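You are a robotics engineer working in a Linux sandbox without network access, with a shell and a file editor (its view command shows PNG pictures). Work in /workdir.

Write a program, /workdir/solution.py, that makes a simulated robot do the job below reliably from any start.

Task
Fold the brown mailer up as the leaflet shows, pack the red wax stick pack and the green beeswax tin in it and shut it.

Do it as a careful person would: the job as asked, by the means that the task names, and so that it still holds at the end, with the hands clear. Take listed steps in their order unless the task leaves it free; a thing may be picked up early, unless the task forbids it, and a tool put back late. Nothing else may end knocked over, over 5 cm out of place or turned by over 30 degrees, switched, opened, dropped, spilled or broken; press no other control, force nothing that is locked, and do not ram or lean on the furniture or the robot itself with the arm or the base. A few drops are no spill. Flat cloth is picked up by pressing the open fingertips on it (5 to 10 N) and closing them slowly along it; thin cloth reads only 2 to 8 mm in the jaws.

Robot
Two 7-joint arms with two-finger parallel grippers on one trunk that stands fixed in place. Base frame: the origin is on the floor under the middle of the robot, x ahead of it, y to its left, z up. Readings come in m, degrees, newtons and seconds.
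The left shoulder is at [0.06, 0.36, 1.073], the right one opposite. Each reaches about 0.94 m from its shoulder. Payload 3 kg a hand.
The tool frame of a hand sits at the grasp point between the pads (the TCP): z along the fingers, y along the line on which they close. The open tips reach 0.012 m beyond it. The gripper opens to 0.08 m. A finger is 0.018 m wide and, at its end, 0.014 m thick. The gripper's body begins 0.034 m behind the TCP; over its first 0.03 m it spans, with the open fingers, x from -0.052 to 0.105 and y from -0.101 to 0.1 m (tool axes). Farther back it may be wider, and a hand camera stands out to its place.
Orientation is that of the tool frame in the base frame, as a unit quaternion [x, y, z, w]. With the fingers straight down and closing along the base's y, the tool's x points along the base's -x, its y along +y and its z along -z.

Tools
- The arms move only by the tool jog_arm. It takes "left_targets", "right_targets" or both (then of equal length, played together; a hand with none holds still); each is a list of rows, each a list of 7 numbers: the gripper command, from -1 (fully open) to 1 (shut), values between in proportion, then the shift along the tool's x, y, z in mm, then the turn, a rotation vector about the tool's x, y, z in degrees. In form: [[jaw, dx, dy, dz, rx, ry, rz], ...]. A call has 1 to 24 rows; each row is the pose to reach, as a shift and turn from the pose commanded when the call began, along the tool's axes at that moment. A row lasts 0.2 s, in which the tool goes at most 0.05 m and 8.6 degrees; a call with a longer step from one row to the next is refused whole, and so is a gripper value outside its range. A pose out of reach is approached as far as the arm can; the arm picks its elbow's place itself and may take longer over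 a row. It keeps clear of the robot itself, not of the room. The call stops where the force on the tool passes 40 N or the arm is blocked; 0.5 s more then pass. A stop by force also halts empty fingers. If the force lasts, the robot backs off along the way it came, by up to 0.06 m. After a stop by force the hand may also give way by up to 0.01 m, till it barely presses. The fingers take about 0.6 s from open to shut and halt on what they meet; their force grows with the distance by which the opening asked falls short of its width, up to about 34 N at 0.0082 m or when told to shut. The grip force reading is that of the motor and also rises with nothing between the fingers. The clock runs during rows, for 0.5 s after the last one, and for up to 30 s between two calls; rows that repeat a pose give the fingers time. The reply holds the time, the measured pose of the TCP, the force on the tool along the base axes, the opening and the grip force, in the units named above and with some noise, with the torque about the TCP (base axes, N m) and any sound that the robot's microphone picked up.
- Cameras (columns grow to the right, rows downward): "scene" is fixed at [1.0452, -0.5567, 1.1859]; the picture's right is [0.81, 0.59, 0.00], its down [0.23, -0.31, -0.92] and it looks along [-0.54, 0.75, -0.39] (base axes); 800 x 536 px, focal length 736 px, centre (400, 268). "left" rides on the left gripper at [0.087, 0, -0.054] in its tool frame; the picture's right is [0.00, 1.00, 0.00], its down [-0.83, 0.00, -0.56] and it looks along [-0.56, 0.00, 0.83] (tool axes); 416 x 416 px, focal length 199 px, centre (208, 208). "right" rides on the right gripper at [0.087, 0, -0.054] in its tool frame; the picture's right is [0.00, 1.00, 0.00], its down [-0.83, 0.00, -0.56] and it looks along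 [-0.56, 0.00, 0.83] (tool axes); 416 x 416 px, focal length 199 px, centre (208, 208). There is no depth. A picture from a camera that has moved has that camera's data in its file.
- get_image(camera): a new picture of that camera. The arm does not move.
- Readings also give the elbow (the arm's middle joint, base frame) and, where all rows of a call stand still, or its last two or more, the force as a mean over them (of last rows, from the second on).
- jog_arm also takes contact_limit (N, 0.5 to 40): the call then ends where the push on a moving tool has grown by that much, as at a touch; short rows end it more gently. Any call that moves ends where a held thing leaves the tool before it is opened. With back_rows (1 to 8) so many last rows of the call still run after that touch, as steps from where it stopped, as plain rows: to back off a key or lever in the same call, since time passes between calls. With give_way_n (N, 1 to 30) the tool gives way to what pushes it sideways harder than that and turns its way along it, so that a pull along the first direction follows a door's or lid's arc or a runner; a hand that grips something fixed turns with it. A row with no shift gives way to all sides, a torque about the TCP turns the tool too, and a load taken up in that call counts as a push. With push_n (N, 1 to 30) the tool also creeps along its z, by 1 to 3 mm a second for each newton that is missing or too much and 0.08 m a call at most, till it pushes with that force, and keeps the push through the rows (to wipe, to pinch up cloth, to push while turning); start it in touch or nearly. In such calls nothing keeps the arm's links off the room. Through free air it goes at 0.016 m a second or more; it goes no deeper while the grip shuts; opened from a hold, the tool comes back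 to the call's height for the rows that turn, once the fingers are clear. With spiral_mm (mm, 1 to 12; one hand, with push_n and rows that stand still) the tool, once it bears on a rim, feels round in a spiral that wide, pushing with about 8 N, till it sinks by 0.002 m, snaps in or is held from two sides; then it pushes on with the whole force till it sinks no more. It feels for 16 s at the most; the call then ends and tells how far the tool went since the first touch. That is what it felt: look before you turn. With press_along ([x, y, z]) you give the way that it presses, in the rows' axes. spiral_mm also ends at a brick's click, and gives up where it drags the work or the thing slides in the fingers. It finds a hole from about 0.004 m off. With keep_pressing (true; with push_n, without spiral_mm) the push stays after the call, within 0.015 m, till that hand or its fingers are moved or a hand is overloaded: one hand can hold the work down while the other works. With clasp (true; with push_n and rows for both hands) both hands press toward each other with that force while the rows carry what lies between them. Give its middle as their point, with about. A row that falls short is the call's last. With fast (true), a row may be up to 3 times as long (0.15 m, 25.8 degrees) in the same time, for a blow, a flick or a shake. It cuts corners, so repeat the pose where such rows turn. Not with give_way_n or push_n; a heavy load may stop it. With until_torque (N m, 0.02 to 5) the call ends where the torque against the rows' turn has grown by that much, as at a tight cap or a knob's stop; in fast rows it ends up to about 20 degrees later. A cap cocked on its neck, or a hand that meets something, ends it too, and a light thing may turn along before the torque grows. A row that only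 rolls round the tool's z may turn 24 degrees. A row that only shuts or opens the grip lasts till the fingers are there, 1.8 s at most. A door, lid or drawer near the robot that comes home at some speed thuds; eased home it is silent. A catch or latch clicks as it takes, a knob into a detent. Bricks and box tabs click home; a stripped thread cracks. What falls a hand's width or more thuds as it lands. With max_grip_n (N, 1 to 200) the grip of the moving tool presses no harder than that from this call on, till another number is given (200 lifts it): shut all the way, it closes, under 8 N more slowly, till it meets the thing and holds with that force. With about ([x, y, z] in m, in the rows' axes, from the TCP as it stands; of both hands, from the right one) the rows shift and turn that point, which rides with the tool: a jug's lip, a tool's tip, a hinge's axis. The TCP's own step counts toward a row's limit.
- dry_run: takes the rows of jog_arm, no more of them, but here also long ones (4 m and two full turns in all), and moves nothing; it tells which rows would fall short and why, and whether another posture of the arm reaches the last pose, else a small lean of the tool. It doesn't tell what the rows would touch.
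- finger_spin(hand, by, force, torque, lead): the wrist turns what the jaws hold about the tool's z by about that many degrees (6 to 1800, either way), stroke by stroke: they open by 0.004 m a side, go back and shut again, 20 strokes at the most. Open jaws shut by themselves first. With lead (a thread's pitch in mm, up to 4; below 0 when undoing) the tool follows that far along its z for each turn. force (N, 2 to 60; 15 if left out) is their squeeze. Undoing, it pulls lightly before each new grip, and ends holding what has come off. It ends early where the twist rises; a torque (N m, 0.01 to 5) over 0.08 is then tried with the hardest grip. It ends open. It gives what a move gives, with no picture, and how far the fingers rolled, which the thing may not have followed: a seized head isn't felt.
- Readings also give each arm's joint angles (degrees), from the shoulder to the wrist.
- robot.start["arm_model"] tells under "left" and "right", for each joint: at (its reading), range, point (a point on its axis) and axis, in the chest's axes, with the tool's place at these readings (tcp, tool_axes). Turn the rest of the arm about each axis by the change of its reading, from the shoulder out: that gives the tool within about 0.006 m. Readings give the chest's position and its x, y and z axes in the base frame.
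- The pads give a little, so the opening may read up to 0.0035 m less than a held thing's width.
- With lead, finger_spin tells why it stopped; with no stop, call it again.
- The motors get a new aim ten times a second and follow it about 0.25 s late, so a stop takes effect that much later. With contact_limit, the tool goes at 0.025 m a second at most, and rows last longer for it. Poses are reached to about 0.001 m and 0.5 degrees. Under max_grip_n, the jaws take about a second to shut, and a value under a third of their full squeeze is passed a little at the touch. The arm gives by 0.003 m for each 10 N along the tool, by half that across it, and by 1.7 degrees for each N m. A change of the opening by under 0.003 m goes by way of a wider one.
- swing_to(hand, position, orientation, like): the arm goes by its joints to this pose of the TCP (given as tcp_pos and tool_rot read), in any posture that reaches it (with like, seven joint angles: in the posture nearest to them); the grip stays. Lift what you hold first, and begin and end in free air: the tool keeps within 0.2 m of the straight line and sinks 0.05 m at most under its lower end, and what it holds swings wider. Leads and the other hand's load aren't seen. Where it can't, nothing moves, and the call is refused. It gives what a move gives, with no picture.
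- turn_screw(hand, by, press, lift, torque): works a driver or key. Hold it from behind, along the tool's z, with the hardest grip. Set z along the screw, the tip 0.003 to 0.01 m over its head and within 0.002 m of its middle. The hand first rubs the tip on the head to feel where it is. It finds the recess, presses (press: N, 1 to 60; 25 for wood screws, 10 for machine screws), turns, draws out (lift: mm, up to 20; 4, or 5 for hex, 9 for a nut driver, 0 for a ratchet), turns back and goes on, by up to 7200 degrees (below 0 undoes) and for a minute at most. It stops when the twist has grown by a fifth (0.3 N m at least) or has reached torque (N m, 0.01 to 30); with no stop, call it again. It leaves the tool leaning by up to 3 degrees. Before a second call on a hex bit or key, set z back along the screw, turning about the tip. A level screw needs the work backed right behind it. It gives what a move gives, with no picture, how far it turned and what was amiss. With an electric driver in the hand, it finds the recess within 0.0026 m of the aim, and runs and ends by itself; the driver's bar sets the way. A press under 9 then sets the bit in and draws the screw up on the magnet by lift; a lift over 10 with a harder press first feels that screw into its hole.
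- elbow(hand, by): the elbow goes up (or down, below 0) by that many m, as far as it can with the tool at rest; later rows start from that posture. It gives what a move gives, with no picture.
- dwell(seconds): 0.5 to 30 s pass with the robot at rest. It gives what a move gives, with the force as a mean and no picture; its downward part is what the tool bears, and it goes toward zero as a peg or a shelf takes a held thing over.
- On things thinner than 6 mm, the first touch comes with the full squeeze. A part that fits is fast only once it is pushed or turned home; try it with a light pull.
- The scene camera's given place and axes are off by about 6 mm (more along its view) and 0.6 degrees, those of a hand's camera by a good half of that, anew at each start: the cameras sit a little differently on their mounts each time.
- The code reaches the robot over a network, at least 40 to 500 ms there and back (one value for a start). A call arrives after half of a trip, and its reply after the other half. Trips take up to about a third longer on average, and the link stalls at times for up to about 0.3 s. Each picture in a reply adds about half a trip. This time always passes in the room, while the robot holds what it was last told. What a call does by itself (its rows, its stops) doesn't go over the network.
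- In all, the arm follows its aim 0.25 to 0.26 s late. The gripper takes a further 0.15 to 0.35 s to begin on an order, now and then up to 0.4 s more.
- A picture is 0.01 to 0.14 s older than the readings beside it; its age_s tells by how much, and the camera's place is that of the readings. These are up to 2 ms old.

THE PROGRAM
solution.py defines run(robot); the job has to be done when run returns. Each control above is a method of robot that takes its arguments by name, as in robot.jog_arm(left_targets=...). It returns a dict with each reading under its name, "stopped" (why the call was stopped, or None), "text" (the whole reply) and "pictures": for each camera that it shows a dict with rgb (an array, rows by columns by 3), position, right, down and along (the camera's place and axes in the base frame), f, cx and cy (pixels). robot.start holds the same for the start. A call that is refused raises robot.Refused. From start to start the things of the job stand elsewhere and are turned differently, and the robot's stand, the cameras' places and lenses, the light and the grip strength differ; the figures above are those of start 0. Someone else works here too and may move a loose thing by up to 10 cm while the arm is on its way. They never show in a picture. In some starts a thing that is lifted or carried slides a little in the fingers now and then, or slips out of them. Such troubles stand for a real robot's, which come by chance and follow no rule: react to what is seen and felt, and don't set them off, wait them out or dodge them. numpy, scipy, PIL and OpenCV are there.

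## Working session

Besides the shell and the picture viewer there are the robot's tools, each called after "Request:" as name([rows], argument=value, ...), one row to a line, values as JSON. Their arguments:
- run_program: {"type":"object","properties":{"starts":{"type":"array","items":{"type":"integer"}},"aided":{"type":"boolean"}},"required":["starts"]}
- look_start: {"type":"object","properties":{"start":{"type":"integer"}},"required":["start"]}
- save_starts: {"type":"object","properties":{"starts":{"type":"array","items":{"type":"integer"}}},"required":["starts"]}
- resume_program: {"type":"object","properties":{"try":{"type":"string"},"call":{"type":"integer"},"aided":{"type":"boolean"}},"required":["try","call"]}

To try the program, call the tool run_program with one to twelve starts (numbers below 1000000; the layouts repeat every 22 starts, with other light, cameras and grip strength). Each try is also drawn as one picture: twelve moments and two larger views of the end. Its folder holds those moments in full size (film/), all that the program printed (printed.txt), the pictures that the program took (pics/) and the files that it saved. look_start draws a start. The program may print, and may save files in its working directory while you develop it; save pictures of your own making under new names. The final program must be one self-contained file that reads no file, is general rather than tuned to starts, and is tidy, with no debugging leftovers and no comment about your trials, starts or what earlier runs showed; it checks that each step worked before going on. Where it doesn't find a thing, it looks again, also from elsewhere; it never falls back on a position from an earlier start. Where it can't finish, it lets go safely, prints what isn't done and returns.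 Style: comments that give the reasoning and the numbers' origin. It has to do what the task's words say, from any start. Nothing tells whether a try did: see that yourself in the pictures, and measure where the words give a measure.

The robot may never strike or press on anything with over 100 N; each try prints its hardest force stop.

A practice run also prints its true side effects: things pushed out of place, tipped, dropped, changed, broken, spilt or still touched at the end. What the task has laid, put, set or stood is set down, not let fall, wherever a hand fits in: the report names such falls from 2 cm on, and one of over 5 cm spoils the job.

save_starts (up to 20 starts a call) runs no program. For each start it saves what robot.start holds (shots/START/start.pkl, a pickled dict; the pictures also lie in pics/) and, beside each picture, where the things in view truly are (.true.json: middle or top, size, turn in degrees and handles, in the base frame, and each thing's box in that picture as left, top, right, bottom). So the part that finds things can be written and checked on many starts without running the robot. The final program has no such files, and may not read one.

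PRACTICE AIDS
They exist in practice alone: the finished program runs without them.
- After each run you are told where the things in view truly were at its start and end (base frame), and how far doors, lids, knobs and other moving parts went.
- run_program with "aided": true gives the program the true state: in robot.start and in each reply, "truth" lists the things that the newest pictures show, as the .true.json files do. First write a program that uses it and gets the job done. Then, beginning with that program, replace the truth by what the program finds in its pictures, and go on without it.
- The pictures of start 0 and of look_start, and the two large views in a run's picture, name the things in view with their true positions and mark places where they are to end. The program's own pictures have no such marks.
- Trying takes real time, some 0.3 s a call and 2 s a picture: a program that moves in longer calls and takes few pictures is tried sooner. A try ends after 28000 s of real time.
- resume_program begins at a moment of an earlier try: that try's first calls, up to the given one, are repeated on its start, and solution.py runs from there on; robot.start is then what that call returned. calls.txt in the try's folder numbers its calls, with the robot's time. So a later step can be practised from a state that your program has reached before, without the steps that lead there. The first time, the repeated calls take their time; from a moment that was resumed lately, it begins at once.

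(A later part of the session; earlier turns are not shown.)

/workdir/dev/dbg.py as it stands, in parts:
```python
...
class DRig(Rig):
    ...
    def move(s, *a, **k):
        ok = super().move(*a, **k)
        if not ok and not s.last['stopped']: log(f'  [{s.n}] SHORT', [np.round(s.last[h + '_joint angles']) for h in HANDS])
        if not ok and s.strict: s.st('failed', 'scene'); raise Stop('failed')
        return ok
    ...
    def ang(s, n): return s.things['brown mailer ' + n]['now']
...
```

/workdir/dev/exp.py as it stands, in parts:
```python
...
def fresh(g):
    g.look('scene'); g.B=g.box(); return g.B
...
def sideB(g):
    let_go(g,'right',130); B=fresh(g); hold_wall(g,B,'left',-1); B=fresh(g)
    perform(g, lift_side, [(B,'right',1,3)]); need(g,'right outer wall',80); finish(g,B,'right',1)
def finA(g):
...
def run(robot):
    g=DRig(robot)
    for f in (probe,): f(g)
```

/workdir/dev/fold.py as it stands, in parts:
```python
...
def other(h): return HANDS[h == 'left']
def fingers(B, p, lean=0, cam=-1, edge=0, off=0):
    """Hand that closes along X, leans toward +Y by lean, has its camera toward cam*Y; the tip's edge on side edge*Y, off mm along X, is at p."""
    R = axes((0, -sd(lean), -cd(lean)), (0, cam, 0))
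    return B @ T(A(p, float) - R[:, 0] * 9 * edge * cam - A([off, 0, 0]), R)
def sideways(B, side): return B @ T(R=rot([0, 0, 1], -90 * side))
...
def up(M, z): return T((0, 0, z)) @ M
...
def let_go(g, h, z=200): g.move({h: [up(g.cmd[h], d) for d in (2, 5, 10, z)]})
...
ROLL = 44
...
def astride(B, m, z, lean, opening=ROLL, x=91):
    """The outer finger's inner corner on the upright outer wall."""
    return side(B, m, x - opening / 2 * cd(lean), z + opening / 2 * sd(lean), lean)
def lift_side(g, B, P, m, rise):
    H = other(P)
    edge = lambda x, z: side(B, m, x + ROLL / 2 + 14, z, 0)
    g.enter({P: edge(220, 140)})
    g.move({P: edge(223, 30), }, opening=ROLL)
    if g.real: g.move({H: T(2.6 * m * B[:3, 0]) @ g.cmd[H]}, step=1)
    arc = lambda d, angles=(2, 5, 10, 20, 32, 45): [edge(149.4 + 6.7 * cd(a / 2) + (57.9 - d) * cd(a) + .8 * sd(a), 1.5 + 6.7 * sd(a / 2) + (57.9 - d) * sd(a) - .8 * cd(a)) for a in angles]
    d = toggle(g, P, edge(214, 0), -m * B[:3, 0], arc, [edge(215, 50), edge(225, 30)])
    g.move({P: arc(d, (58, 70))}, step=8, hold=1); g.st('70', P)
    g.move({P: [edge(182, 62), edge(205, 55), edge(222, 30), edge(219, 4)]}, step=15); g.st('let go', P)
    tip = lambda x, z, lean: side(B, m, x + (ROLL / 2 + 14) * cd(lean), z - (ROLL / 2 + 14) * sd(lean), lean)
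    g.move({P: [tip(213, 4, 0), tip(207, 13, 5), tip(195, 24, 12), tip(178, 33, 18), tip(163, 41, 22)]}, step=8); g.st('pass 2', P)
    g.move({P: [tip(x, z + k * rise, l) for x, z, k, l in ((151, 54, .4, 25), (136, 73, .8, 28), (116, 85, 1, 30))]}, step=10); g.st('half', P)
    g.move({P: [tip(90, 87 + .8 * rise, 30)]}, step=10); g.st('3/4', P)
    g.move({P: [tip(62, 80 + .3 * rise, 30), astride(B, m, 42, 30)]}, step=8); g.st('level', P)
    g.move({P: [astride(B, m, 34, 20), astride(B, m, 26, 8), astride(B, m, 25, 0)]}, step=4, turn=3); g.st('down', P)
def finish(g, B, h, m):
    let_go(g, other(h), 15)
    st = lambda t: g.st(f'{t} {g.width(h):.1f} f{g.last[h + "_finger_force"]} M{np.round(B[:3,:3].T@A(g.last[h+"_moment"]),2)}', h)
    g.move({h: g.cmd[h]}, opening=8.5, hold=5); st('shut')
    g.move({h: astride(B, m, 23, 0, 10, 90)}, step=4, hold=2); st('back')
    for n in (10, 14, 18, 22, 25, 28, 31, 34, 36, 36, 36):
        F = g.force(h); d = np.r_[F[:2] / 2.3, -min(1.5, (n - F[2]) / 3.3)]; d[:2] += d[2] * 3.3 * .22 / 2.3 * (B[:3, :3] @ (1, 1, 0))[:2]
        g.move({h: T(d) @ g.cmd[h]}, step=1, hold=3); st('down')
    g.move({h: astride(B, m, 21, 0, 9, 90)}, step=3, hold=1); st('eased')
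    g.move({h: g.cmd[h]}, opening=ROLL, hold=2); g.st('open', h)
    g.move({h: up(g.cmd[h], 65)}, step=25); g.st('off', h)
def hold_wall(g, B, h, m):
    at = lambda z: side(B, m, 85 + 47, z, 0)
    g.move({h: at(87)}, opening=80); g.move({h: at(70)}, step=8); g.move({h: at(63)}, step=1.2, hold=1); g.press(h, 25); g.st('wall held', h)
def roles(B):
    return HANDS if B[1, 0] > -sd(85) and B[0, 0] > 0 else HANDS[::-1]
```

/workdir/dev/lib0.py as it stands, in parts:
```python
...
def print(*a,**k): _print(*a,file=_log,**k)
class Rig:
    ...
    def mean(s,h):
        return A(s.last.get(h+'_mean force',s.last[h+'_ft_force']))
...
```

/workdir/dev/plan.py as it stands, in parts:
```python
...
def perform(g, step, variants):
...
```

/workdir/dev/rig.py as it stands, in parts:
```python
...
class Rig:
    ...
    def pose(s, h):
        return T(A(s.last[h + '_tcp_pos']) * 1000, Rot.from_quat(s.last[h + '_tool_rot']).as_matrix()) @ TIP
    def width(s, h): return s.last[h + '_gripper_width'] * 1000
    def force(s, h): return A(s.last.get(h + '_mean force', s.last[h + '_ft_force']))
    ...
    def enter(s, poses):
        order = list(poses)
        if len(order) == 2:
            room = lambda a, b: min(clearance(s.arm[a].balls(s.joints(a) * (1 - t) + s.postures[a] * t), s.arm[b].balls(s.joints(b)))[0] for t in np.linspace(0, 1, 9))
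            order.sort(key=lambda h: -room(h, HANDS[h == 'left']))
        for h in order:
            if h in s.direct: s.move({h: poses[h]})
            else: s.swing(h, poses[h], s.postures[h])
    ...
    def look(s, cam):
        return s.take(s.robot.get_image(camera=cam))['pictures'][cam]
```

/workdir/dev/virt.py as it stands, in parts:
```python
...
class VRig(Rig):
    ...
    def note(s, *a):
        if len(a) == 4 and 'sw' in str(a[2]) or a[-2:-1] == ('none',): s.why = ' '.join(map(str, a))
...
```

```bash
cd /workdir
python3 - <<'E'
s=open('dev/fold.py').read()
a=s.index('def finish('); b=s.index('def hold_wall(')
s=s[:a]+'''def finish(g, B, h, m):
    let_go(g, other(h), 15)
    st = lambda t: g.st(f'{t} {g.width(h):.1f} f{g.last[h + "_finger_force"]}', h)
    g.move({h: g.cmd[h]}, opening=8.5, hold=5); st('shut')
    g.move({h: astride(B, m, 23, 0, 10, 90)}, step=4, hold=2); st('back')
    for w in (9.5, 9.8, 10.1, 9.2, 10.4):
        g.move({h: astride(B, m, 23, 0, 10, 90)}, step=2, hold=1)
        g.move({h: g.cmd[h]}, opening=w, hold=5); st(f'set {w}')
        g.move({h: astride(B, m, 19.5, 0, 10, 90)}, step=2, hold=2)
        for n in (17, 21, 25):
            F = g.force(h); d = np.r_[F[:2] / 3, -min(2.5, (n - F[2]) / 3)]; d[:2] += d[2] * 3.3 * .15 / 2.3 * (B[:3, :3] @ (1, 1, 0))[:2]
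            g.move({h: T(d) @ g.cmd[h]}, step=1.5, hold=3); st('down')
        if g.ang('left wall top') > 74: break
    g.move({h: astride(B, m, 21, 0, 9, 90)}, step=3, hold=1); st('eased')
    g.move({h: g.cmd[h]}, opening=ROLL, hold=2); g.st('open', h)
    g.move({h: up(g.cmd[h], 65)}, step=25); g.st('off', h)
'''+s[b:]
open('dev/fold.py','w').write(s)
E
sed -i 's/for f in (probe,)/for f in (finA,)/' dev/exp.py
python3 - <<'E'
import json,numpy as np
acc={}
for i in range(22):
    th={}
    for c in ['scene','left','right']:
        for t in json.load(open(f'/workdir/shots/{i}/pics/000_{c}.true.json'))['things']: th[t['name']]=t
    for s in ('left','right'):
        try:
            o=th[f'brown mailer {s} outer wall']; 
            for n in ('outer wall','wall top','inner wall'):
                t=th[f'brown mailer {s} {n}']; c=np.array(th['brown mailer']['centre'][:2])
                for k in ('centre','pivot','handles'):
                    if k in t: acc.setdefault((s,n,k),[]).append(1000*np.linalg.norm(np.array(t[k]).reshape(-1)[:2]-c))
        except KeyError: pass
for k,v in acc.items(): print(k,len(v),np.mean(v).round(2),np.std(v).round(2))
E
```

```text
('left', 'outer wall', 'centre') 13 119.08 0.39
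('left', 'outer wall', 'pivot') 13 88.2 0.31
('left', 'wall top', 'centre') 11 152.89 0.45
('left', 'wall top', 'pivot') 11 149.34 0.43
('left', 'inner wall', 'centre') 9 185.94 0.35
('left', 'inner wall', 'pivot') 9 156.11 0.39
('left', 'inner wall', 'handles') 9 208.23 0.41
('right', 'outer wall', 'centre') 19 118.99 0.24
('right', 'outer wall', 'pivot') 19 88.31 0.44
('right', 'wall top', 'centre') 19 152.97 0.35
('right', 'wall top', 'pivot') 19 149.41 0.43
('right', 'inner wall', 'centre') 18 185.81 0.39
('right', 'inner wall', 'pivot') 18 156.13 0.37
('right', 'inner wall', 'handles') 18 208.26 0.38
```

Request:
resume_program(try="047_start16", call=208, aided=true)

```text
start 16: the program ran to its end; ended at 461 s after 64 calls; force stops 0; side effects: none; picture: runs/060_start16/film.png
truly, at the start (base frame, m): brown mailer middle [0.532, -0.045, 0.741], turned -43.0 degrees; red wax stick pack middle [0.471, 0.191, 0.748], turned 27.0 degrees; brown mailer inside top [0.534, -0.042, 0.743], turned -43.0 degrees; green beeswax tin middle [0.334, 0.148, 0.749], turned -48.0 degrees; brown mailer right front ear middle [0.556, -0.177, 0.741], turned to -0.0 degrees (shut 90.0, open 0.0); brown mailer front wall middle [0.476, -0.105, 0.741], turned to 0.0 degrees (shut 90.0, open 0.0); brown mailer right outer wall middle [0.619, -0.126, 0.741], turned to -0.0 degrees (shut 90.0, open 0.0); brown mailer right wall top middle [0.644, -0.149, 0.741], turned to -0.0 degrees (shut 90.0, open 0.0); brown mailer right inner wall middle [0.668, -0.171, 0.741], turned to -0.0 degrees (shut 90.0, open 0.0); brown mailer left lid wing middle [0.569, 0.142, 0.741], turned to 0.0 degrees (shut 90.0, open 0.0); brown mailer left back ear middle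 [0.507, 0.087, 0.741], turned to 0.0 degrees (shut 90.0, open 0.0); brown mailer right back ear middle [0.665, -0.059, 0.741], turned to 0.0 degrees (shut 90.0, open 0.0); mailer leaflet middle [0.778, 0.236, 0.887], turned -47.0 degrees; brown mailer left inner wall middle [0.395, 0.081, 0.741], turned to -0.0 degrees (shut 90.0, open 0.0); brown mailer left front ear middle [0.398, -0.032, 0.741], turned to -0.0 degrees (shut 90.0, open 0.0); brown mailer back wall middle [0.587, 0.015, 0.741], turned to -0.0 degrees (shut 90.0, open 0.0)
truly, at the end (base frame, m): brown mailer middle [0.567, -0.06, 0.741], turned -90.0 degrees; red wax stick pack middle [0.471, 0.191, 0.748], turned 27.0 degrees; brown mailer inside top [0.571, -0.06, 0.743], turned -90.0 degrees; green beeswax tin middle [0.334, 0.148, 0.749], turned -48.0 degrees; brown mailer right wall top middle [0.567, -0.213, 0.742], turned to 0.4 degrees (shut 90.0, open 0.0); brown mailer right inner wall middle [0.567, -0.246, 0.743], turned to 0.6 degrees (shut 90.0, open 0.0); brown mailer left inner wall middle [0.567, 0.037, 0.803], turned to 76.7 degrees (shut 90.0, open 0.0); brown mailer right outer wall middle [0.567, -0.179, 0.742], turned to 0.6 degrees (shut 90.0, open 0.0); brown mailer left wall top middle [0.567, 0.066, 0.793], turned to 39.0 degrees (shut 90.0, open 0.0); brown mailer left front ear middle [0.539, 0.025, 0.77], turned to 89.2 degrees (shut 90.0, open 0.0); brown mailer left lid wing middle [0.621, 0.04, 0.852], turned to 0.1 degrees (shut 90.0, open 0.0); brown mailer left outer wall middle [0.567, 0.047, 0.766], turned to 51.9 degrees (shut 90.0, open 0.0); brown mailer right back ear middle [0.597, -0.143, 0.771], turned to 95.0 degrees (shut 90.0, open 0.0); brown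 mailer right front ear middle [0.539, -0.142, 0.77], turned to 96.6 degrees (shut 90.0, open 0.0); brown mailer left back ear middle [0.597, 0.025, 0.771], turned to 89.5 degrees (shut 90.0, open 0.0); brown mailer front wall middle [0.516, -0.06, 0.772], turned to 91.4 degrees (shut 90.0, open 0.0)
truly, parts that move: brown mailer right front ear turns from 90 (shut) to 0 (open) degrees: -0 at the start, -0 to 97.1 on the way, 96.6 at the end; brown mailer front wall turns from 90 (shut) to 0 (open) degrees: 0 at the start, 0 to 91.6 on the way, 91.4 at the end; brown mailer right outer wall turns from 90 (shut) to 0 (open) degrees: -0 at the start, -0.1 to 0.6 on the way, 0.6 at the end; brown mailer right wall top turns from 90 (shut) to 0 (open) degrees: -0 at the start, -0.6 to 0.4 on the way, 0.4 at the end; brown mailer right inner wall turns from 90 (shut) to 0 (open) degrees: -0 at the start, -0 to 0.9 on the way, 0.6 at the end; brown mailer left lid wing turns from 90 (shut) to 0 (open) degrees: 0 at the start, 0 to 0.2 on the way, 0.1 at the end; brown mailer left back ear turns from 90 (shut) to 0 (open) degrees: 0 at the start, 0 to 89.5 on the way, 89.5 at the end; brown mailer right back ear turns from 90 (shut) to 0 (open) degrees: 0 at the start, 0 to 95.5 on the way, 95 at the end
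left wall top 39.0
```

```bash
cd /workdir; dev/S 40 200 r
```

```text
== 060_start16 21:52:10
[5] 394s shut 10.5 f13.9 l(-69,-22,24|0,0,-0) liw=124 low=90 lwt=52 rbe=95 rfe=97 box(15,0,2) -0 t0 tab 79.45,4.42
[7] 397s back 9.5 f3.7 l(-84,-22,23|2,0,6) liw=120 low=90 lwt=59 rbe=95 rfe=97 box(1,-1,2) -0 t0 tab 81.85,3.72
[10] 400s set 9.5 10.1 f8.4 l(-85,-22,21|0,0,3) liw=122 low=90 lwt=55 rbe=95 rfe=97 box(0,-1,2) -0 t0 tab 80.55,4.08
  [11] STOP stopped in row 3 (left hand): the held thing left the tool
[14] 405s down 9.0 f5.0 l(-85,-22,21|-1,-1,9) liw=119 low=90 lwt=60 rbe=95 rfe=97 box(0,-1,2) -0 t0 tab 82.10,3.59
[16] 407s down 9.0 f4.4 l(-85,-22,21|0,2,15) liw=118 low=90 lwt=61 rbe=95 rfe=97 box(0,-1,2) -0 t0 tab 82.16,3.50
[18] 409s down 9.2 f6.0 l(-86,-22,20|-2,1,18) liw=113 low=90 lwt=67 rbe=95 rfe=97 box(0,-1,2) -0 t1 tab 82.21,2.94
[21] 413s set 9.8 9.3 f5.0 l(-84,-21,23|0,0,-1) liw=114 low=90 lwt=66 rbe=95 rfe=97 box(1,-1,4) -0 t0 tab 82.24,3.01
[24] 416s down 9.3 f5.1 l(-84,-21,20|1,0,10) liw=114 low=90 lwt=66 rbe=95 rfe=97 box(1,0,2) -0 t0 tab 82.24,3.01
[26] 418s down 9.3 f4.9 l(-84,-21,20|0,-1,14) liw=114 low=90 lwt=66 rbe=95 rfe=97 box(1,0,2) -0 t0 tab 82.24,3.00
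[28] 420s down 9.2 f5.2 l(-84,-21,20|0,1,17) liw=112 low=90 lwt=68 rbe=95 rfe=97 box(1,0,2) -0 t0 tab 82.29,2.88
[31] 425s set 10.1 9.2 f1.7 l(-85,-21,23|0,0,-0) liw=119 low=90 lwt=61 rbe=95 rfe=97 box(0,0,2) -0 t1 tab 82.07,3.53
[34] 428s down 9.2 f1.6 l(-85,-21,21|-1,1,8) liw=118 low=90 lwt=62 rbe=95 rfe=97 box(0,1,1) -0 t0 tab 81.92,3.46
[36] 430s down 9.3 f2.1 l(-85,-21,20|-1,1,12) liw=113 low=90 lwt=67 rbe=95 rfe=97 box(0,1,2) -0 t0 tab 82.10,2.93
[38] 432s down 9.3 f2.2 l(-85,-21,20|2,3,17) liw=111 low=90 lwt=68 rbe=95 rfe=97 box(0,0,2) -0 t1 tab 82.14,2.78
[41] 436s set 9.2 9.3 f1.3 l(-85,-22,23|0,0,-0) liw=115 low=90 lwt=65 rbe=95 rfe=97 box(0,-1,4) -0 t1 tab 82.20,3.15
[44] 440s down 9.1 f1.8 l(-85,-22,20|0,1,7) liw=115 low=90 lwt=65 rbe=95 rfe=97 box(0,-1,2) -0 t0 tab 82.21,3.17
[46] 442s down 9.5 f1.9 l(-85,-22,20|0,-1,13) liw=112 low=90 lwt=68 rbe=95 rfe=97 box(0,-1,2) -0 t0 tab 82.07,2.86
[48] 444s down 9.6 f2.6 l(-85,-22,20|-1,2,17) liw=111 low=90 lwt=69 rbe=95 rfe=97 box(0,-1,2) -0 t0 tab 81.80,2.74
[51] 448s set 10.4 9.5 f1.3 l(-84,-22,22|0,1,-0) liw=118 low=90 lwt=61 rbe=95 rfe=97 box(1,-1,2) -0 t0 tab 81.63,3.52
[54] 451s down 9.6 f1.5 l(-84,-22,21|1,1,8) liw=116 low=90 lwt=64 rbe=95 rfe=97 box(1,-1,2) -0 t0 tab 81.50,3.28
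[56] 453s down 9.6 f1.8 l(-84,-22,20|1,0,13) liw=112 low=90 lwt=68 rbe=95 rfe=97 box(1,-1,2) -0 t0 tab 81.74,2.86
[58] 455s down 9.7 f2.7 l(-84,-22,20|-1,-2,18) liw=110 low=90 lwt=69 rbe=95 rfe=97 box(1,-1,2) -0 t0 tab 81.38,2.77
[60] 457s eased 9.3 f1.2 l(-85,-22,21|0,0,-1) liw=115 low=90 lwt=64 rbe=95 rfe=97 box(0,-1,2) -0 t0 tab 81.67,3.19
[62] 459s open l(-85,-21,22|1,0,1) liw=103 low=88 lwt=53 rbe=95 rfe=97 box(-2,-1,1) -0 t0 tab 57.79,10.79
[64] 460s off l(-84,-22,86|-1,1,-0) liw=77 low=52 lwt=39 rbe=95 rfe=97 box(5,-3,1) -0 t0
```

```bash
cd /workdir; python3 - <<'E'
s=open('dev/fold.py').read()
a=s.index('def finish('); b=s.index('def hold_wall(')
s=s[:a]+'''def finish(g, B, h, m):
    st = lambda t: g.st(f'{t} {g.width(h):.1f} f{g.last[h + "_finger_force"]}', h) or g.note('    ', [g.ang(n) for n in ('front wall', 'back wall', 'left front ear', 'left back ear', 'left outer wall', 'left wall top')])
    home = g.cmd[h]; st('start')
    for y in (-19, -20.3, -21.3, -22.3, -23.3):
        g.move({h: T(y * B[:3, 1]) @ home}, step=4, hold=1); st('front')
        if g.ang('front wall') < 89.2: break
    g.move({h: home}, step=6); g.look('scene'); st('home')
    let_go(g, other(h), 15)
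    g.move({h: g.cmd[h]}, opening=8.8, hold=5); st('shut')
    g.move({h: astride(B, m, 23, 0, 10, 90)}, step=4, hold=2); st('back')
    g.move({h: astride(B, m, 19.5, 0, 10, 90)}, step=2, hold=2)
    for n in (17, 21, 25, 28, 31, 34):
        F = g.force(h); d = np.r_[F[:2] / 3, -min(2.5, (n - F[2]) / 3)]; d[:2] += d[2] * 3.3 * .15 / 2.3 * (B[:3, :3] @ (1, 1, 0))[:2]
        g.move({h: T(d) @ g.cmd[h]}, step=1.5, hold=3); g.look('scene'); st('down')
    g.move({h: astride(B, m, 21, 0, 9, 90)}, step=3, hold=1); st('eased')
    g.move({h: g.cmd[h]}, opening=ROLL, hold=2); g.st('open', h)
    g.move({h: up(g.cmd[h], 65)}, step=25); g.st('off', h)
'''+s[b:]
open('dev/fold.py','w').write(s)
E
```

```text
(no output)
```

Request:
resume_program(try="047_start16", call=208, aided=true)

```text
start 16: the program crashed; ended at 390 s after 3 calls; force stops 0; side effects: kit box right inner is still touched; kit box left side is still touched; kit box left inner is still touched; picture: runs/061_start16/film.png
truly, at the start (base frame, m): brown mailer middle [0.532, -0.045, 0.741], turned -43.0 degrees; red wax stick pack middle [0.471, 0.191, 0.748], turned 27.0 degrees; brown mailer inside top [0.534, -0.042, 0.743], turned -43.0 degrees; green beeswax tin middle [0.334, 0.148, 0.749], turned -48.0 degrees; brown mailer right front ear middle [0.556, -0.177, 0.741], turned to -0.0 degrees (shut 90.0, open 0.0); brown mailer front wall middle [0.476, -0.105, 0.741], turned to 0.0 degrees (shut 90.0, open 0.0); brown mailer right outer wall middle [0.619, -0.126, 0.741], turned to -0.0 degrees (shut 90.0, open 0.0); brown mailer right wall top middle [0.644, -0.149, 0.741], turned to -0.0 degrees (shut 90.0, open 0.0); brown mailer right inner wall middle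 [0.668, -0.171, 0.741], turned to -0.0 degrees (shut 90.0, open 0.0); brown mailer left lid wing middle [0.569, 0.142, 0.741], turned to 0.0 degrees (shut 90.0, open 0.0); brown mailer left back ear middle [0.507, 0.087, 0.741], turned to 0.0 degrees (shut 90.0, open 0.0); brown mailer right back ear middle [0.665, -0.059, 0.741], turned to 0.0 degrees (shut 90.0, open 0.0); mailer leaflet middle [0.778, 0.236, 0.887], turned -47.0 degrees; brown mailer left inner wall middle [0.395, 0.081, 0.741], turned to -0.0 degrees (shut 90.0, open 0.0); brown mailer left front ear middle [0.398, -0.032, 0.741], turned to -0.0 degrees (shut 90.0, open 0.0); brown mailer back wall middle [0.587, 0.015, 0.741], turned to -0.0 degrees (shut 90.0, open 0.0)
truly, at the end (base frame, m): brown mailer middle [0.57, -0.055, 0.742], turned -89.0 degrees; brown mailer inside top [0.574, -0.055, 0.744], turned -89.0 degrees; green beeswax tin middle [0.334, 0.148, 0.749], turned -48.0 degrees; brown mailer right wall top middle [0.571, -0.208, 0.741], turned to -0.6 degrees (shut 90.0, open 0.0); brown mailer left inner wall middle [0.569, 0.014, 0.79], turned to 128.7 degrees (shut 90.0, open 0.0); brown mailer right inner wall middle [0.572, -0.241, 0.741], turned to 0.9 degrees (shut 90.0, open 0.0); brown mailer left outer wall middle [0.569, 0.034, 0.773], turned to 87.4 degrees (shut 90.0, open 0.0); brown mailer left wall top middle [0.569, 0.035, 0.807], turned to 8.2 degrees (shut 90.0, open 0.0); brown mailer right outer wall middle [0.571, -0.174, 0.742], turned to 0.1 degrees (shut 90.0, open 0.0); brown mailer front wall middle [0.519, -0.056, 0.772], turned to 91.6 degrees (shut 90.0, open 0.0); brown mailer right back ear middle [0.599, -0.138, 0.77], turned to 95.5 degrees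 (shut 90.0, open 0.0); brown mailer right front ear middle [0.543, -0.138, 0.77], turned to 97.1 degrees (shut 90.0, open 0.0); brown mailer back wall middle [0.621, -0.055, 0.773], turned to 90.9 degrees (shut 90.0, open 0.0); brown mailer left lid wing middle [0.618, 0.044, 0.854], turned to 0.2 degrees (shut 90.0, open 0.0); brown mailer lid middle [0.619, -0.055, 0.853], turned to 1.4 degrees (shut 90.0, open 0.0); brown mailer right lid wing middle [0.619, -0.155, 0.853], turned to 0.2 degrees (shut 90.0, open 0.0)
truly, parts that move: brown mailer right front ear turns from 90 (shut) to 0 (open) degrees: -0 at the start, -0 to 97.1 on the way, 97.1 at the end; brown mailer front wall turns from 90 (shut) to 0 (open) degrees: 0 at the start, 0 to 91.6 on the way, 91.6 at the end; brown mailer right outer wall turns from 90 (shut) to 0 (open) degrees: -0 at the start, -0 to 0.1 on the way, 0.1 at the end; brown mailer right wall top turns from 90 (shut) to 0 (open) degrees: -0 at the start, -0.6 to -0 on the way, -0.6 at the end; brown mailer right inner wall turns from 90 (shut) to 0 (open) degrees: -0 at the start, -0 to 0.9 on the way, 0.9 at the end; brown mailer left lid wing turns from 90 (shut) to 0 (open) degrees: 0 at the start, 0 to 0.2 on the way, 0.2 at the end; brown mailer left back ear turns from 90 (shut) to 0 (open) degrees: 0 at the start, 0 to 0 on the way, 0 at the end; brown mailer right back ear turns from 90 (shut) to 0 (open) degrees: 0 at the start, 0 to 95.5 on the way, 95.5 at the end
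Traceback (most recent call last):
  File "solution.py", line 4, in run
    try: exp.run(robot)
         ~~~~~~~^^^^^^^
  File "/workdir/dev/exp.py", line 67, in run
    for f in (finA,): f(g)
                      ~^^^
  File "/workdir/dev/exp.py", line 32, in finA
    B=fresh(g); g.open['left']=ROLL; g.move({'left':up(g.cmd['left'],3)},step=2); finish(g,B,'left',-1); need(g,'left wall top',70)
                                                                                  ~~~~~~^^^^^^^^^^^^^^^
  File "/workdir/dev/fold.py", line 159, in finish
    home = g.cmd[h]; st('start')
                     ~~^^^^^^^^^
  File "/workdir/dev/fold.py", line 158, in <lambda>
    st = lambda t: g.st(f'{t} {g.width(h):.1f} f{g.last[h + "_finger_force"]}', h) or g.note('    ', [g.ang(n) for n in ('front wall', 'back wall', 'left front ear', 'left back ear', 'left outer wall', 'left wall top')])
                                                                                                      ~~~~~^^^
  File "/workdir/dev/dbg.py", line 31, in ang
    def ang(s, n): return s.things['brown mailer ' + n]['now']
                          ~~~~~~~~^^^^^^^^^^^^^^^^^^^^^
KeyError: 'brown mailer left front ear'
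```

```bash
cd /workdir; dev/S 40 200 r
```

```text
== 061_start16 21:54:06
[3] 390s start 44.3 f1.0 l(-69,-22,25|2,0,0) liw=129 low=87 lwt=8 rbe=96 rfe=97 box(0,0,2) 1 t0
```

```bash
cd /workdir; sed -i "s/def ang(s, n): return s.things\['brown mailer ' + n\]\['now'\]/def ang(s, n): return s.things.get('brown mailer ' + n, {}).get('now', float('nan'))/" dev/dbg.py; grep -n "def ang" dev/dbg.py
```

```text
31:    def ang(s, n): return s.things.get('brown mailer ' + n, {}).get('now', float('nan'))
```

Request:
resume_program(try="047_start16", call=208, aided=true)

```text
start 16: the program ran to its end; ended at 428 s after 46 calls; force stops 0; side effects: none; picture: runs/062_start16/film.png
truly, at the start (base frame, m): brown mailer middle [0.532, -0.045, 0.741], turned -43.0 degrees; red wax stick pack middle [0.471, 0.191, 0.748], turned 27.0 degrees; brown mailer inside top [0.534, -0.042, 0.743], turned -43.0 degrees; green beeswax tin middle [0.334, 0.148, 0.749], turned -48.0 degrees; brown mailer right front ear middle [0.556, -0.177, 0.741], turned to -0.0 degrees (shut 90.0, open 0.0); brown mailer front wall middle [0.476, -0.105, 0.741], turned to 0.0 degrees (shut 90.0, open 0.0); brown mailer right outer wall middle [0.619, -0.126, 0.741], turned to -0.0 degrees (shut 90.0, open 0.0); brown mailer right wall top middle [0.644, -0.149, 0.741], turned to -0.0 degrees (shut 90.0, open 0.0); brown mailer right inner wall middle [0.668, -0.171, 0.741], turned to -0.0 degrees (shut 90.0, open 0.0); brown mailer left lid wing middle [0.569, 0.142, 0.741], turned to 0.0 degrees (shut 90.0, open 0.0); brown mailer left back ear middle [0.507, 0.087, 0.741], turned to 0.0 degrees (shut 90.0, open 0.0); brown mailer right back ear middle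 [0.665, -0.059, 0.741], turned to 0.0 degrees (shut 90.0, open 0.0); mailer leaflet middle [0.778, 0.236, 0.887], turned -47.0 degrees; brown mailer left inner wall middle [0.395, 0.081, 0.741], turned to -0.0 degrees (shut 90.0, open 0.0); brown mailer left front ear middle [0.398, -0.032, 0.741], turned to -0.0 degrees (shut 90.0, open 0.0); brown mailer back wall middle [0.587, 0.015, 0.741], turned to -0.0 degrees (shut 90.0, open 0.0)
truly, at the end (base frame, m): brown mailer middle [0.567, -0.059, 0.741], turned -90.0 degrees; red wax stick pack middle [0.471, 0.191, 0.748], turned 27.0 degrees; brown mailer inside top [0.571, -0.059, 0.743], turned -90.0 degrees; green beeswax tin middle [0.334, 0.148, 0.749], turned -48.0 degrees; brown mailer right wall top middle [0.567, -0.212, 0.742], turned to 0.2 degrees (shut 90.0, open 0.0); brown mailer right inner wall middle [0.567, -0.245, 0.743], turned to 0.4 degrees (shut 90.0, open 0.0); brown mailer left inner wall middle [0.567, 0.037, 0.801], turned to 79.4 degrees (shut 90.0, open 0.0); brown mailer right outer wall middle [0.567, -0.178, 0.742], turned to 0.6 degrees (shut 90.0, open 0.0); brown mailer left wall top middle [0.567, 0.067, 0.793], turned to 38.9 degrees (shut 90.0, open 0.0); brown mailer left front ear middle [0.538, 0.026, 0.77], turned to 89.0 degrees (shut 90.0, open 0.0); brown mailer left outer wall middle [0.567, 0.048, 0.766], turned to 51.8 degrees (shut 90.0, open 0.0); brown mailer left lid wing middle [0.621, 0.04, 0.852], turned to 0.1 degrees (shut 90.0, open 0.0); brown mailer right back ear middle [0.596, -0.142, 0.771], turned to 95.1 degrees (shut 90.0, open 0.0); brown mailer right front ear middle [0.538, -0.141, 0.77], turned to 96.7 degrees (shut 90.0, open 0.0); brown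 mailer front wall middle [0.516, -0.059, 0.772], turned to 91.4 degrees (shut 90.0, open 0.0); brown mailer lid middle [0.621, -0.059, 0.852], turned to 0.7 degrees (shut 90.0, open 0.0)
truly, parts that move: brown mailer right front ear turns from 90 (shut) to 0 (open) degrees: -0 at the start, -0 to 97.1 on the way, 96.7 at the end; brown mailer front wall turns from 90 (shut) to 0 (open) degrees: 0 at the start, 0 to 91.6 on the way, 91.4 at the end; brown mailer right outer wall turns from 90 (shut) to 0 (open) degrees: -0 at the start, -0.8 to 0.6 on the way, 0.6 at the end; brown mailer right wall top turns from 90 (shut) to 0 (open) degrees: -0 at the start, -0.7 to 0.2 on the way, 0.2 at the end; brown mailer right inner wall turns from 90 (shut) to 0 (open) degrees: -0 at the start, -0 to 0.9 on the way, 0.4 at the end; brown mailer left lid wing turns from 90 (shut) to 0 (open) degrees: 0 at the start, 0 to 0.2 on the way, 0.1 at the end; brown mailer left back ear turns from 90 (shut) to 0 (open) degrees: 0 at the start, 0 to 0 on the way, 0 at the end; brown mailer right back ear turns from 90 (shut) to 0 (open) degrees: 0 at the start, 0 to 95.5 on the way, 95.1 at the end
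left wall top 38.9
```

```bash
cd /workdir; dev/S 40 200 r
```

```text
== 062_start16 21:56:38
[3] 390s start 44.3 f1.0 l(-69,-22,25|2,1,0) liw=129 low=87 lwt=8 rbe=96 rfe=97 box(0,0,2) 1 t0
     [91.6, 90.9, nan, nan, 87.4, 8.2]
[5] 392s front 44.2 f2.0 l(-70,-41,25|1,2,-0) liw=130 low=88 lwt=7 rbe=96 rfe=97 box(-2,-8,2) 3 t0
     [91.6, 90.9, nan, nan, 87.7, 7.2]
[7] 393s front 44.4 f1.4 l(-69,-42,25|1,2,0) liw=131 low=88 lwt=7 rbe=96 rfe=97 box(-2,-8,2) 3 t0
     [91.6, 90.9, nan, nan, 87.8, 7.2]
[9] 394s front 44.4 f1.4 l(-69,-42,25|2,1,1) liw=131 low=88 lwt=7 rbe=96 rfe=97 box(-2,-8,2) 3 t0
     [91.6, 90.9, nan, nan, 87.8, 7.2]
[11] 396s front 44.1 f1.7 l(-69,-44,25|2,2,0) liw=131 low=88 lwt=7 rbe=96 rfe=97 box(-2,-8,2) 3 t0
     [91.6, 90.9, nan, nan, 87.7, 7.0]
[13] 397s front 44.1 f1.7 l(-69,-44,25|1,2,-0) liw=131 low=88 lwt=7 rbe=96 rfe=97 box(-2,-8,2) 3 t0
     [91.6, 90.9, nan, nan, 87.8, 7.0]
[16] 399s home 44.9 f2.7 l(-69,-22,25|-1,-2,-0) liw=131 low=89 lwt=5 rbe=96 rfe=97 box(-2,-1,2) 1 t0
     [91.6, 90.6, nan, nan, 89.3, 4.9]
[19] 404s shut 10.8 f10.7 l(-69,-21,25|0,0,-0) liw=124 low=90 lwt=53 rbe=95 rfe=97 box(15,-1,2) -0 t0 tab 79.31,4.38
     [91.5, 89.9, 90.1, nan, 90.5, 52.7]
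[21] 406s back 9.4 f6.3 l(-83,-22,23|1,1,4) liw=121 low=90 lwt=58 rbe=95 rfe=97 box(2,-2,1) -0 t0 tab 81.38,3.85
     [91.4, 90.0, 90.0, nan, 90.4, 57.6]
[25] 410s down 9.1 f4.4 l(-84,-22,21|2,2,9) liw=119 low=90 lwt=61 rbe=95 rfe=97 box(2,-2,2) -0 t0 tab 82.08,3.55
     [91.4, 90.0, 90.0, nan, 90.4, 60.6]
[28] 412s down 9.1 f4.3 l(-84,-22,21|0,-2,17) liw=118 low=90 lwt=62 rbe=95 rfe=97 box(2,-2,2) -0 t0 tab 82.13,3.44
     [91.4, 90.0, 89.9, nan, 90.4, 61.7]
[31] 414s down 9.4 f5.2 l(-84,-21,20|0,-1,22) liw=112 low=90 lwt=68 rbe=95 rfe=97 box(2,-2,2) -0 t1 tab 82.17,2.85
     [91.4, 90.0, 89.6, nan, 90.1, 67.8]
[34] 417s down 9.4 f4.9 l(-84,-21,20|0,0,27) liw=111 low=90 lwt=69 rbe=95 rfe=97 box(2,-2,3) -0 t1 tab 82.24,2.74
     [91.4, 90.0, 89.5, nan, 90.0, 68.9]
[37] 419s down 9.5 f5.3 l(-84,-21,20|0,1,30) liw=111 low=90 lwt=69 rbe=95 rfe=97 box(2,-2,3) -0 t1 tab 82.22,2.69
     [91.4, 90.0, 89.5, nan, 90.0, 69.4]
[40] 421s down 9.5 f5.7 l(-84,-21,20|1,0,33) liw=110 low=90 lwt=70 rbe=95 rfe=97 box(2,-2,3) -0 t1 tab 82.30,2.62
     [91.4, 90.0, 89.5, nan, 89.9, 70.1]
[42] 424s eased 9.4 f5.1 l(-84,-21,20|0,-1,2) liw=111 low=90 lwt=69 rbe=95 rfe=97 box(1,-2,2) -0 t0 tab 82.24,2.75
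     [91.4, 90.0, 89.5, nan, 90.0, 68.8]
[44] 426s open l(-84,-21,21|0,1,6) liw=97 low=90 lwt=61 rbe=95 rfe=97 box(1,-2,1) -0 t0 tab 59.68,7.83
[46] 427s off l(-84,-22,84|-1,-1,0) liw=79 low=52 lwt=39 rbe=95 rfe=97 box(4,-3,1) -0 t0
```

```bash
cd /workdir; python3 - <<'E'
s=open('dev/fold.py').read()
a=s.index('def finish('); b=s.index('def hold_wall(')
s=s[:a]+'''def finish(g, B, h, m):
    st = lambda t: g.st(f'{t} {g.width(h):.1f} f{g.last[h + "_finger_force"]}', h) or g.note('    ', [g.ang(n) for n in ('front wall', 'back wall', 'left front ear', 'left back ear', 'left outer wall', 'left wall top')])
    o = other(h); let_go(g, o, 100)
    g.move({h: g.cmd[h]}, opening=8.8, hold=5); st('shut')
    g.move({h: astride(B, m, 23, 0, 10, 90)}, step=4, hold=2); st('back')
    g.move({h: astride(B, m, 19, 0, 10, 90)}, step=2, hold=2); g.look('scene'); B2 = g.box()
    at = lambda y, z: fingers(sideways(B2, 1), (-(y - 40), 60, z), 0, 1)
    def step(g):
        g.enter({o: at(-42, 130)}); g.move({o: at(-42, 48)}, opening=80, step=20); g.move({o: at(-48, 48)}, step=3)
        for y in (-49, -50, -50.6, -51.2, -52, -53):
            g.move({o: at(y, 48)}, step=1, hold=1)
            if g.real:
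                st('pull')
                if g.ang('front wall') < 89.3: break
    perform(g, step, [()])
    for n in (17, 21, 25, 28, 31, 34):
        F = g.force(h); d = np.r_[F[:2] / 3, -min(2.5, (n - F[2]) / 3)]; d[:2] += d[2] * 3.3 * .15 / 2.3 * (B[:3, :3] @ (1, 1, 0))[:2]
        g.move({h: T(d) @ g.cmd[h]}, step=1.5, hold=3); g.look('scene'); st('down')
    g.move({h: astride(B, m, 21, 0, 9, 90)}, step=3, hold=1); st('eased')
    g.move({h: g.cmd[h]}, opening=ROLL, hold=2); g.st('open', h)
    g.move({h: up(g.cmd[h], 65)}, step=25); g.st('off', h)
'''+s[b:]
open('dev/fold.py','w').write(s)
E
```

```text
(no output)
```

Request:
resume_program(try="047_start16", call=208, aided=true)

```text
start 16: the program ran to its end; ended at 431 s after 48 calls; force stops 0; side effects: none; picture: runs/063_start16/film.png
truly, at the start (base frame, m): brown mailer middle [0.532, -0.045, 0.741], turned -43.0 degrees; red wax stick pack middle [0.471, 0.191, 0.748], turned 27.0 degrees; brown mailer inside top [0.534, -0.042, 0.743], turned -43.0 degrees; green beeswax tin middle [0.334, 0.148, 0.749], turned -48.0 degrees; brown mailer right front ear middle [0.556, -0.177, 0.741], turned to -0.0 degrees (shut 90.0, open 0.0); brown mailer front wall middle [0.476, -0.105, 0.741], turned to 0.0 degrees (shut 90.0, open 0.0); brown mailer right outer wall middle [0.619, -0.126, 0.741], turned to -0.0 degrees (shut 90.0, open 0.0); brown mailer right wall top middle [0.644, -0.149, 0.741], turned to -0.0 degrees (shut 90.0, open 0.0); brown mailer right inner wall middle [0.668, -0.171, 0.741], turned to -0.0 degrees (shut 90.0, open 0.0); brown mailer left lid wing middle [0.569, 0.142, 0.741], turned to 0.0 degrees (shut 90.0, open 0.0); brown mailer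 left back ear middle [0.507, 0.087, 0.741], turned to 0.0 degrees (shut 90.0, open 0.0); brown mailer right back ear middle [0.665, -0.059, 0.741], turned to 0.0 degrees (shut 90.0, open 0.0); mailer leaflet middle [0.778, 0.236, 0.887], turned -47.0 degrees; brown mailer left inner wall middle [0.395, 0.081, 0.741], turned to -0.0 degrees (shut 90.0, open 0.0); brown mailer left front ear middle [0.398, -0.032, 0.741], turned to -0.0 degrees (shut 90.0, open 0.0); brown mailer back wall middle [0.587, 0.015, 0.741], turned to -0.0 degrees (shut 90.0, open 0.0)
truly, at the end (base frame, m): brown mailer middle [0.567, -0.056, 0.741], turned -92.0 degrees; red wax stick pack middle [0.471, 0.191, 0.748], turned 27.0 degrees; brown mailer inside top [0.571, -0.056, 0.743], turned -92.0 degrees; green beeswax tin middle [0.334, 0.148, 0.749], turned -48.0 degrees; brown mailer left wall top middle [0.569, 0.029, 0.802], turned to 90.6 degrees (shut 90.0, open 0.0); brown mailer left inner wall middle [0.569, 0.026, 0.773], turned to 88.7 degrees (shut 90.0, open 0.0); brown mailer left outer wall middle [0.569, 0.033, 0.772], turned to 89.5 degrees (shut 90.0, open 0.0); brown mailer right front ear middle [0.535, -0.137, 0.77], turned to 96.8 degrees (shut 90.0, open 0.0); brown mailer left lid wing middle [0.619, 0.042, 0.852], turned to 0.1 degrees (shut 90.0, open 0.0); brown mailer front wall middle [0.515, -0.054, 0.772], turned to 90.2 degrees (shut 90.0, open 0.0); brown mailer lid middle [0.616, -0.057, 0.852], turned to 0.4 degrees (shut 90.0, open 0.0); brown mailer right outer wall middle [0.563, -0.175, 0.742], turned to 0.3 degrees (shut 90.0, open 0.0); brown mailer right back ear middle [0.593, -0.139, 0.77], turned to 95.2 degrees (shut 90.0, open 0.0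); brown mailer back wall middle [0.618, -0.057, 0.772], turned to 90.9 degrees (shut 90.0, open 0.0); brown mailer right wall top middle [0.562, -0.209, 0.742], turned to -0.2 degrees (shut 90.0, open 0.0); brown mailer tuck flap middle [0.614, -0.057, 0.929], turned to 1.1 degrees (shut 90.0, open 0.0)
truly, parts that move: brown mailer right front ear turns from 90 (shut) to 0 (open) degrees: -0 at the start, -0 to 97.1 on the way, 96.8 at the end; brown mailer front wall turns from 90 (shut) to 0 (open) degrees: 0 at the start, 0 to 91.6 on the way, 90.2 at the end; brown mailer right outer wall turns from 90 (shut) to 0 (open) degrees: -0 at the start, -0 to 0.4 on the way, 0.3 at the end; brown mailer right wall top turns from 90 (shut) to 0 (open) degrees: -0 at the start, -0.6 to -0 on the way, -0.2 at the end; brown mailer right inner wall turns from 90 (shut) to 0 (open) degrees: -0 at the start, -0.1 to 0.9 on the way, -0 at the end; brown mailer left lid wing turns from 90 (shut) to 0 (open) degrees: 0 at the start, 0 to 0.2 on the way, 0.1 at the end; brown mailer left back ear turns from 90 (shut) to 0 (open) degrees: 0 at the start, 0 to 0 on the way, 0 at the end; brown mailer right back ear turns from 90 (shut) to 0 (open) degrees: 0 at the start, 0 to 95.5 on the way, 95.2 at the end
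```

```bash
cd /workdir; dev/S 40 200 x
```

```text
== 063_start16 21:59:45
[5] 394s shut 12.4 f16.2 l(-70,-22,24|0,0,0) r(158,-1.4,98|0,1,0) liw=127 low=90 lwt=47 rbe=95 rfe=97 box(14,0,3) -0 t1 tab 77.00,5.06
     [91.5, 90.8, 90.2, nan, 90.5, 47.2]
[7] 396s back 10.0 f7.2 l(-85,-22,22|1,0,5) r(158,-1.4,98|0,0,-0) liw=122 low=90 lwt=56 rbe=95 rfe=97 box(0,-1,1) -0 t0 tab 80.63,4.04
     [91.5, 90.9, 90.0, nan, 90.5, 55.7]
step 36 L 50 R 50 c 37 sw [40] []
[14] 404s pull 9.3 f4.3 l(-85,-21,21|-1,-2,11) r(60,-90,49|-1,2,-0) liw=119 low=90 lwt=60 rbe=95 rfe=97 box(0,-1,2) -0 t0 tab 81.99,3.58
     [91.4, 90.9, 90.0, nan, 90.4, 60.3]
[16] 406s pull 9.3 f3.9 l(-85,-21,21|-1,-1,10) r(60,-91,49|0,2,0) liw=119 low=90 lwt=60 rbe=95 rfe=97 box(1,-1,2) -1 t0 tab 82.09,3.56
     [91.4, 90.9, 90.0, nan, 90.4, 60.5]
[18] 407s pull 9.3 f4.0 l(-85,-21,21|-1,-1,10) r(60,-92,48|0,2,1) liw=119 low=90 lwt=61 rbe=95 rfe=97 box(1,-2,1) -1 t0 tab 82.19,3.55
     [91.3, 90.9, 90.0, nan, 90.4, 60.6]
[20] 409s pull 9.3 f4.6 l(-85,-21,21|0,-2,10) r(60,-92,48|0,2,0) liw=119 low=90 lwt=61 rbe=95 rfe=97 box(1,-2,1) -1 t0 tab 82.18,3.54
     [91.3, 90.9, 90.0, nan, 90.4, 60.7]
[22] 410s pull 9.3 f5.1 l(-84,-21,21|0,-1,9) r(60,-92,48|-1,2,0) liw=119 low=90 lwt=61 rbe=95 rfe=97 box(1,-2,2) -2 t0 tab 82.18,3.54
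     [91.3, 90.9, 90.0, nan, 90.4, 60.7]
[24] 412s pull 9.4 f4.7 l(-84,-22,21|1,-2,10) r(60,-94,49|1,2,1) liw=119 low=90 lwt=61 rbe=95 rfe=97 box(2,-3,2) -2 t0 tab 82.18,3.53
     [91.3, 90.9, 90.0, nan, 90.4, 60.8]
[27] 414s down 9.4 f5.3 l(-84,-22,21|-1,0,13) r(60,-94,49|-1,2,0) liw=119 low=90 lwt=61 rbe=95 rfe=97 box(2,-3,2) -2 t0 tab 82.17,3.52
     [91.2, 90.9, 90.0, nan, 90.4, 60.9]
[30] 416s down 9.4 f6.1 l(-84,-21,20|-1,0,17) r(60,-94,49|-1,0,-1) liw=112 low=90 lwt=68 rbe=95 rfe=97 box(2,-3,2) -2 t1 tab 82.17,2.83
     [90.8, 90.9, 89.6, nan, 90.1, 67.9]
  [31] note: heard: click
[33] 418s down 9.8 f6.3 l(-85,-21,19|1,0,18) r(60,-94,49|1,1,-1) liw=100 low=90 lwt=80 rbe=95 rfe=97 box(1,-3,3) -2 t1 tab 82.33,1.53
     [90.6, 90.9, 89.5, nan, 89.7, 80.3]
[36] 420s down 9.9 f7.1 l(-85,-22,18|-3,0,23) r(60,-94,49|0,1,1) liw=94 low=90 lwt=86 rbe=95 rfe=97 box(1,-3,3) -2 t1 tab 82.24,0.85
     [90.6, 90.9, 89.5, nan, 89.6, 86.4]
[39] 422s down 9.9 f7.5 l(-85,-22,18|2,2,27) r(60,-94,49|0,0,-0) liw=89 low=90 lwt=91 rbe=95 rfe=97 box(1,-3,4) -2 t2 tab 82.34,0.31
     [90.5, 90.9, 89.5, nan, 89.6, 91.2]
[42] 425s down 9.9 f7.3 l(-85,-22,18|0,0,32) r(60,-94,49|-1,1,-0) liw=88 low=90 lwt=92 rbe=95 rfe=97 box(1,-3,4) -2 t2 tab 82.34,0.18
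     [90.5, 90.9, 89.5, nan, 89.6, 92.3]
[44] 427s eased 9.6 f6.3 l(-84,-22,19|0,0,1) r(60,-94,48|0,0,-0) liw=88 low=90 lwt=92 rbe=95 rfe=97 box(1,-3,4) -1 t1 tab 82.23,0.21
     [90.3, 90.9, 89.5, nan, 89.6, 92.1]
[46] 429s open l(-85,-22,19|0,-1,0) r(60,-94,48|0,0,0) liw=89 low=90 lwt=91 rbe=95 rfe=97 box(1,-3,1) -2 t0 tab 81.03,0.40
[48] 431s off l(-85,-21,84|1,0,-1) r(60,-94,48|1,0,-0) liw=89 low=90 lwt=91 rbe=95 rfe=97 box(1,-3,1) -2 t0 tab 81.03,0.40
```

```bash
cd /workdir
tail -3 runs/063*/calls.txt
python3 - <<'E'
s=open('dev/fold.py').read()
a=s.index('def finish('); b=s.index('def hold_wall(')
s=s[:a]+'''def bear_down(g, h, newtons):
    """Press down, shifting sideways so that no side force builds up."""
    F = g.force(h); g.move({h: T(np.r_[F[:2] / 2.6, -min(3, (newtons - F[2]) / 3)]) @ g.cmd[h]}, step=1.5, hold=2)
def latch(g, B, h, m):
    st = lambda t: g.st(f'{t} {g.width(h):.1f} f{g.last[h + "_finger_force"]}', h)
    g.move({h: g.cmd[h]}, opening=8.8, hold=5); st('shut')
    g.move({h: astride(B, m, 19, 0)}, step=2, hold=2)
    for n in (16, 21, 25, 28, 30, 30):
        bear_down(g, h, n); st('down')
        if (inv(B) @ g.pose(h))[2, 3] < 18.4: break
    g.move({h: astride(B, m, 21, 0)}, step=3, hold=1); st('eased')
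    g.move({h: g.cmd[h]}, opening=30, hold=2); g.st('open', h)
    g.move({h: up(g.cmd[h], 65)}, step=25); g.st('off', [h, 'scene'])
'''+s[b:]
s=s.replace("""    g.move({P: [astride(B, m, 34, 20), astride(B, m, 26, 8), astride(B, m, 25, 0)]}, step=4, turn=3); g.st('down', P)""",
"""    g.move({H: [up(g.cmd[H], 6), T(-50 * m * B[:3, 0]) @ up(g.cmd[H], 50)]}, step=25)
    g.move({P: [astride(B, m, 34, 20), astride(B, m, 26, 8), astride(B, m, 25, 0)]}, step=4, turn=3); g.st('down', P)""")
open('dev/fold.py','w').write(s)
s=open('dev/exp.py').read()
s=s.replace("""    let_go(g,'right',130); B=fresh(g); hold_wall""","""    g.move({'right':T(6*g.cmd['right'][:3,1]*np.sign(g.cmd['right'][0,1]))@g.cmd['right']},step=3); let_go(g,'right',130); B=fresh(g); hold_wall""").replace("finish(g,B,'right',1)","latch(g,B,'right',1)").replace('for f in (finA,)','for f in (sideB,)')
open('dev/exp.py','w').write(s)
E
```

```text
254 429.6 s get_image
255 430.9 s jog_arm
256 431.1 s get_image
```

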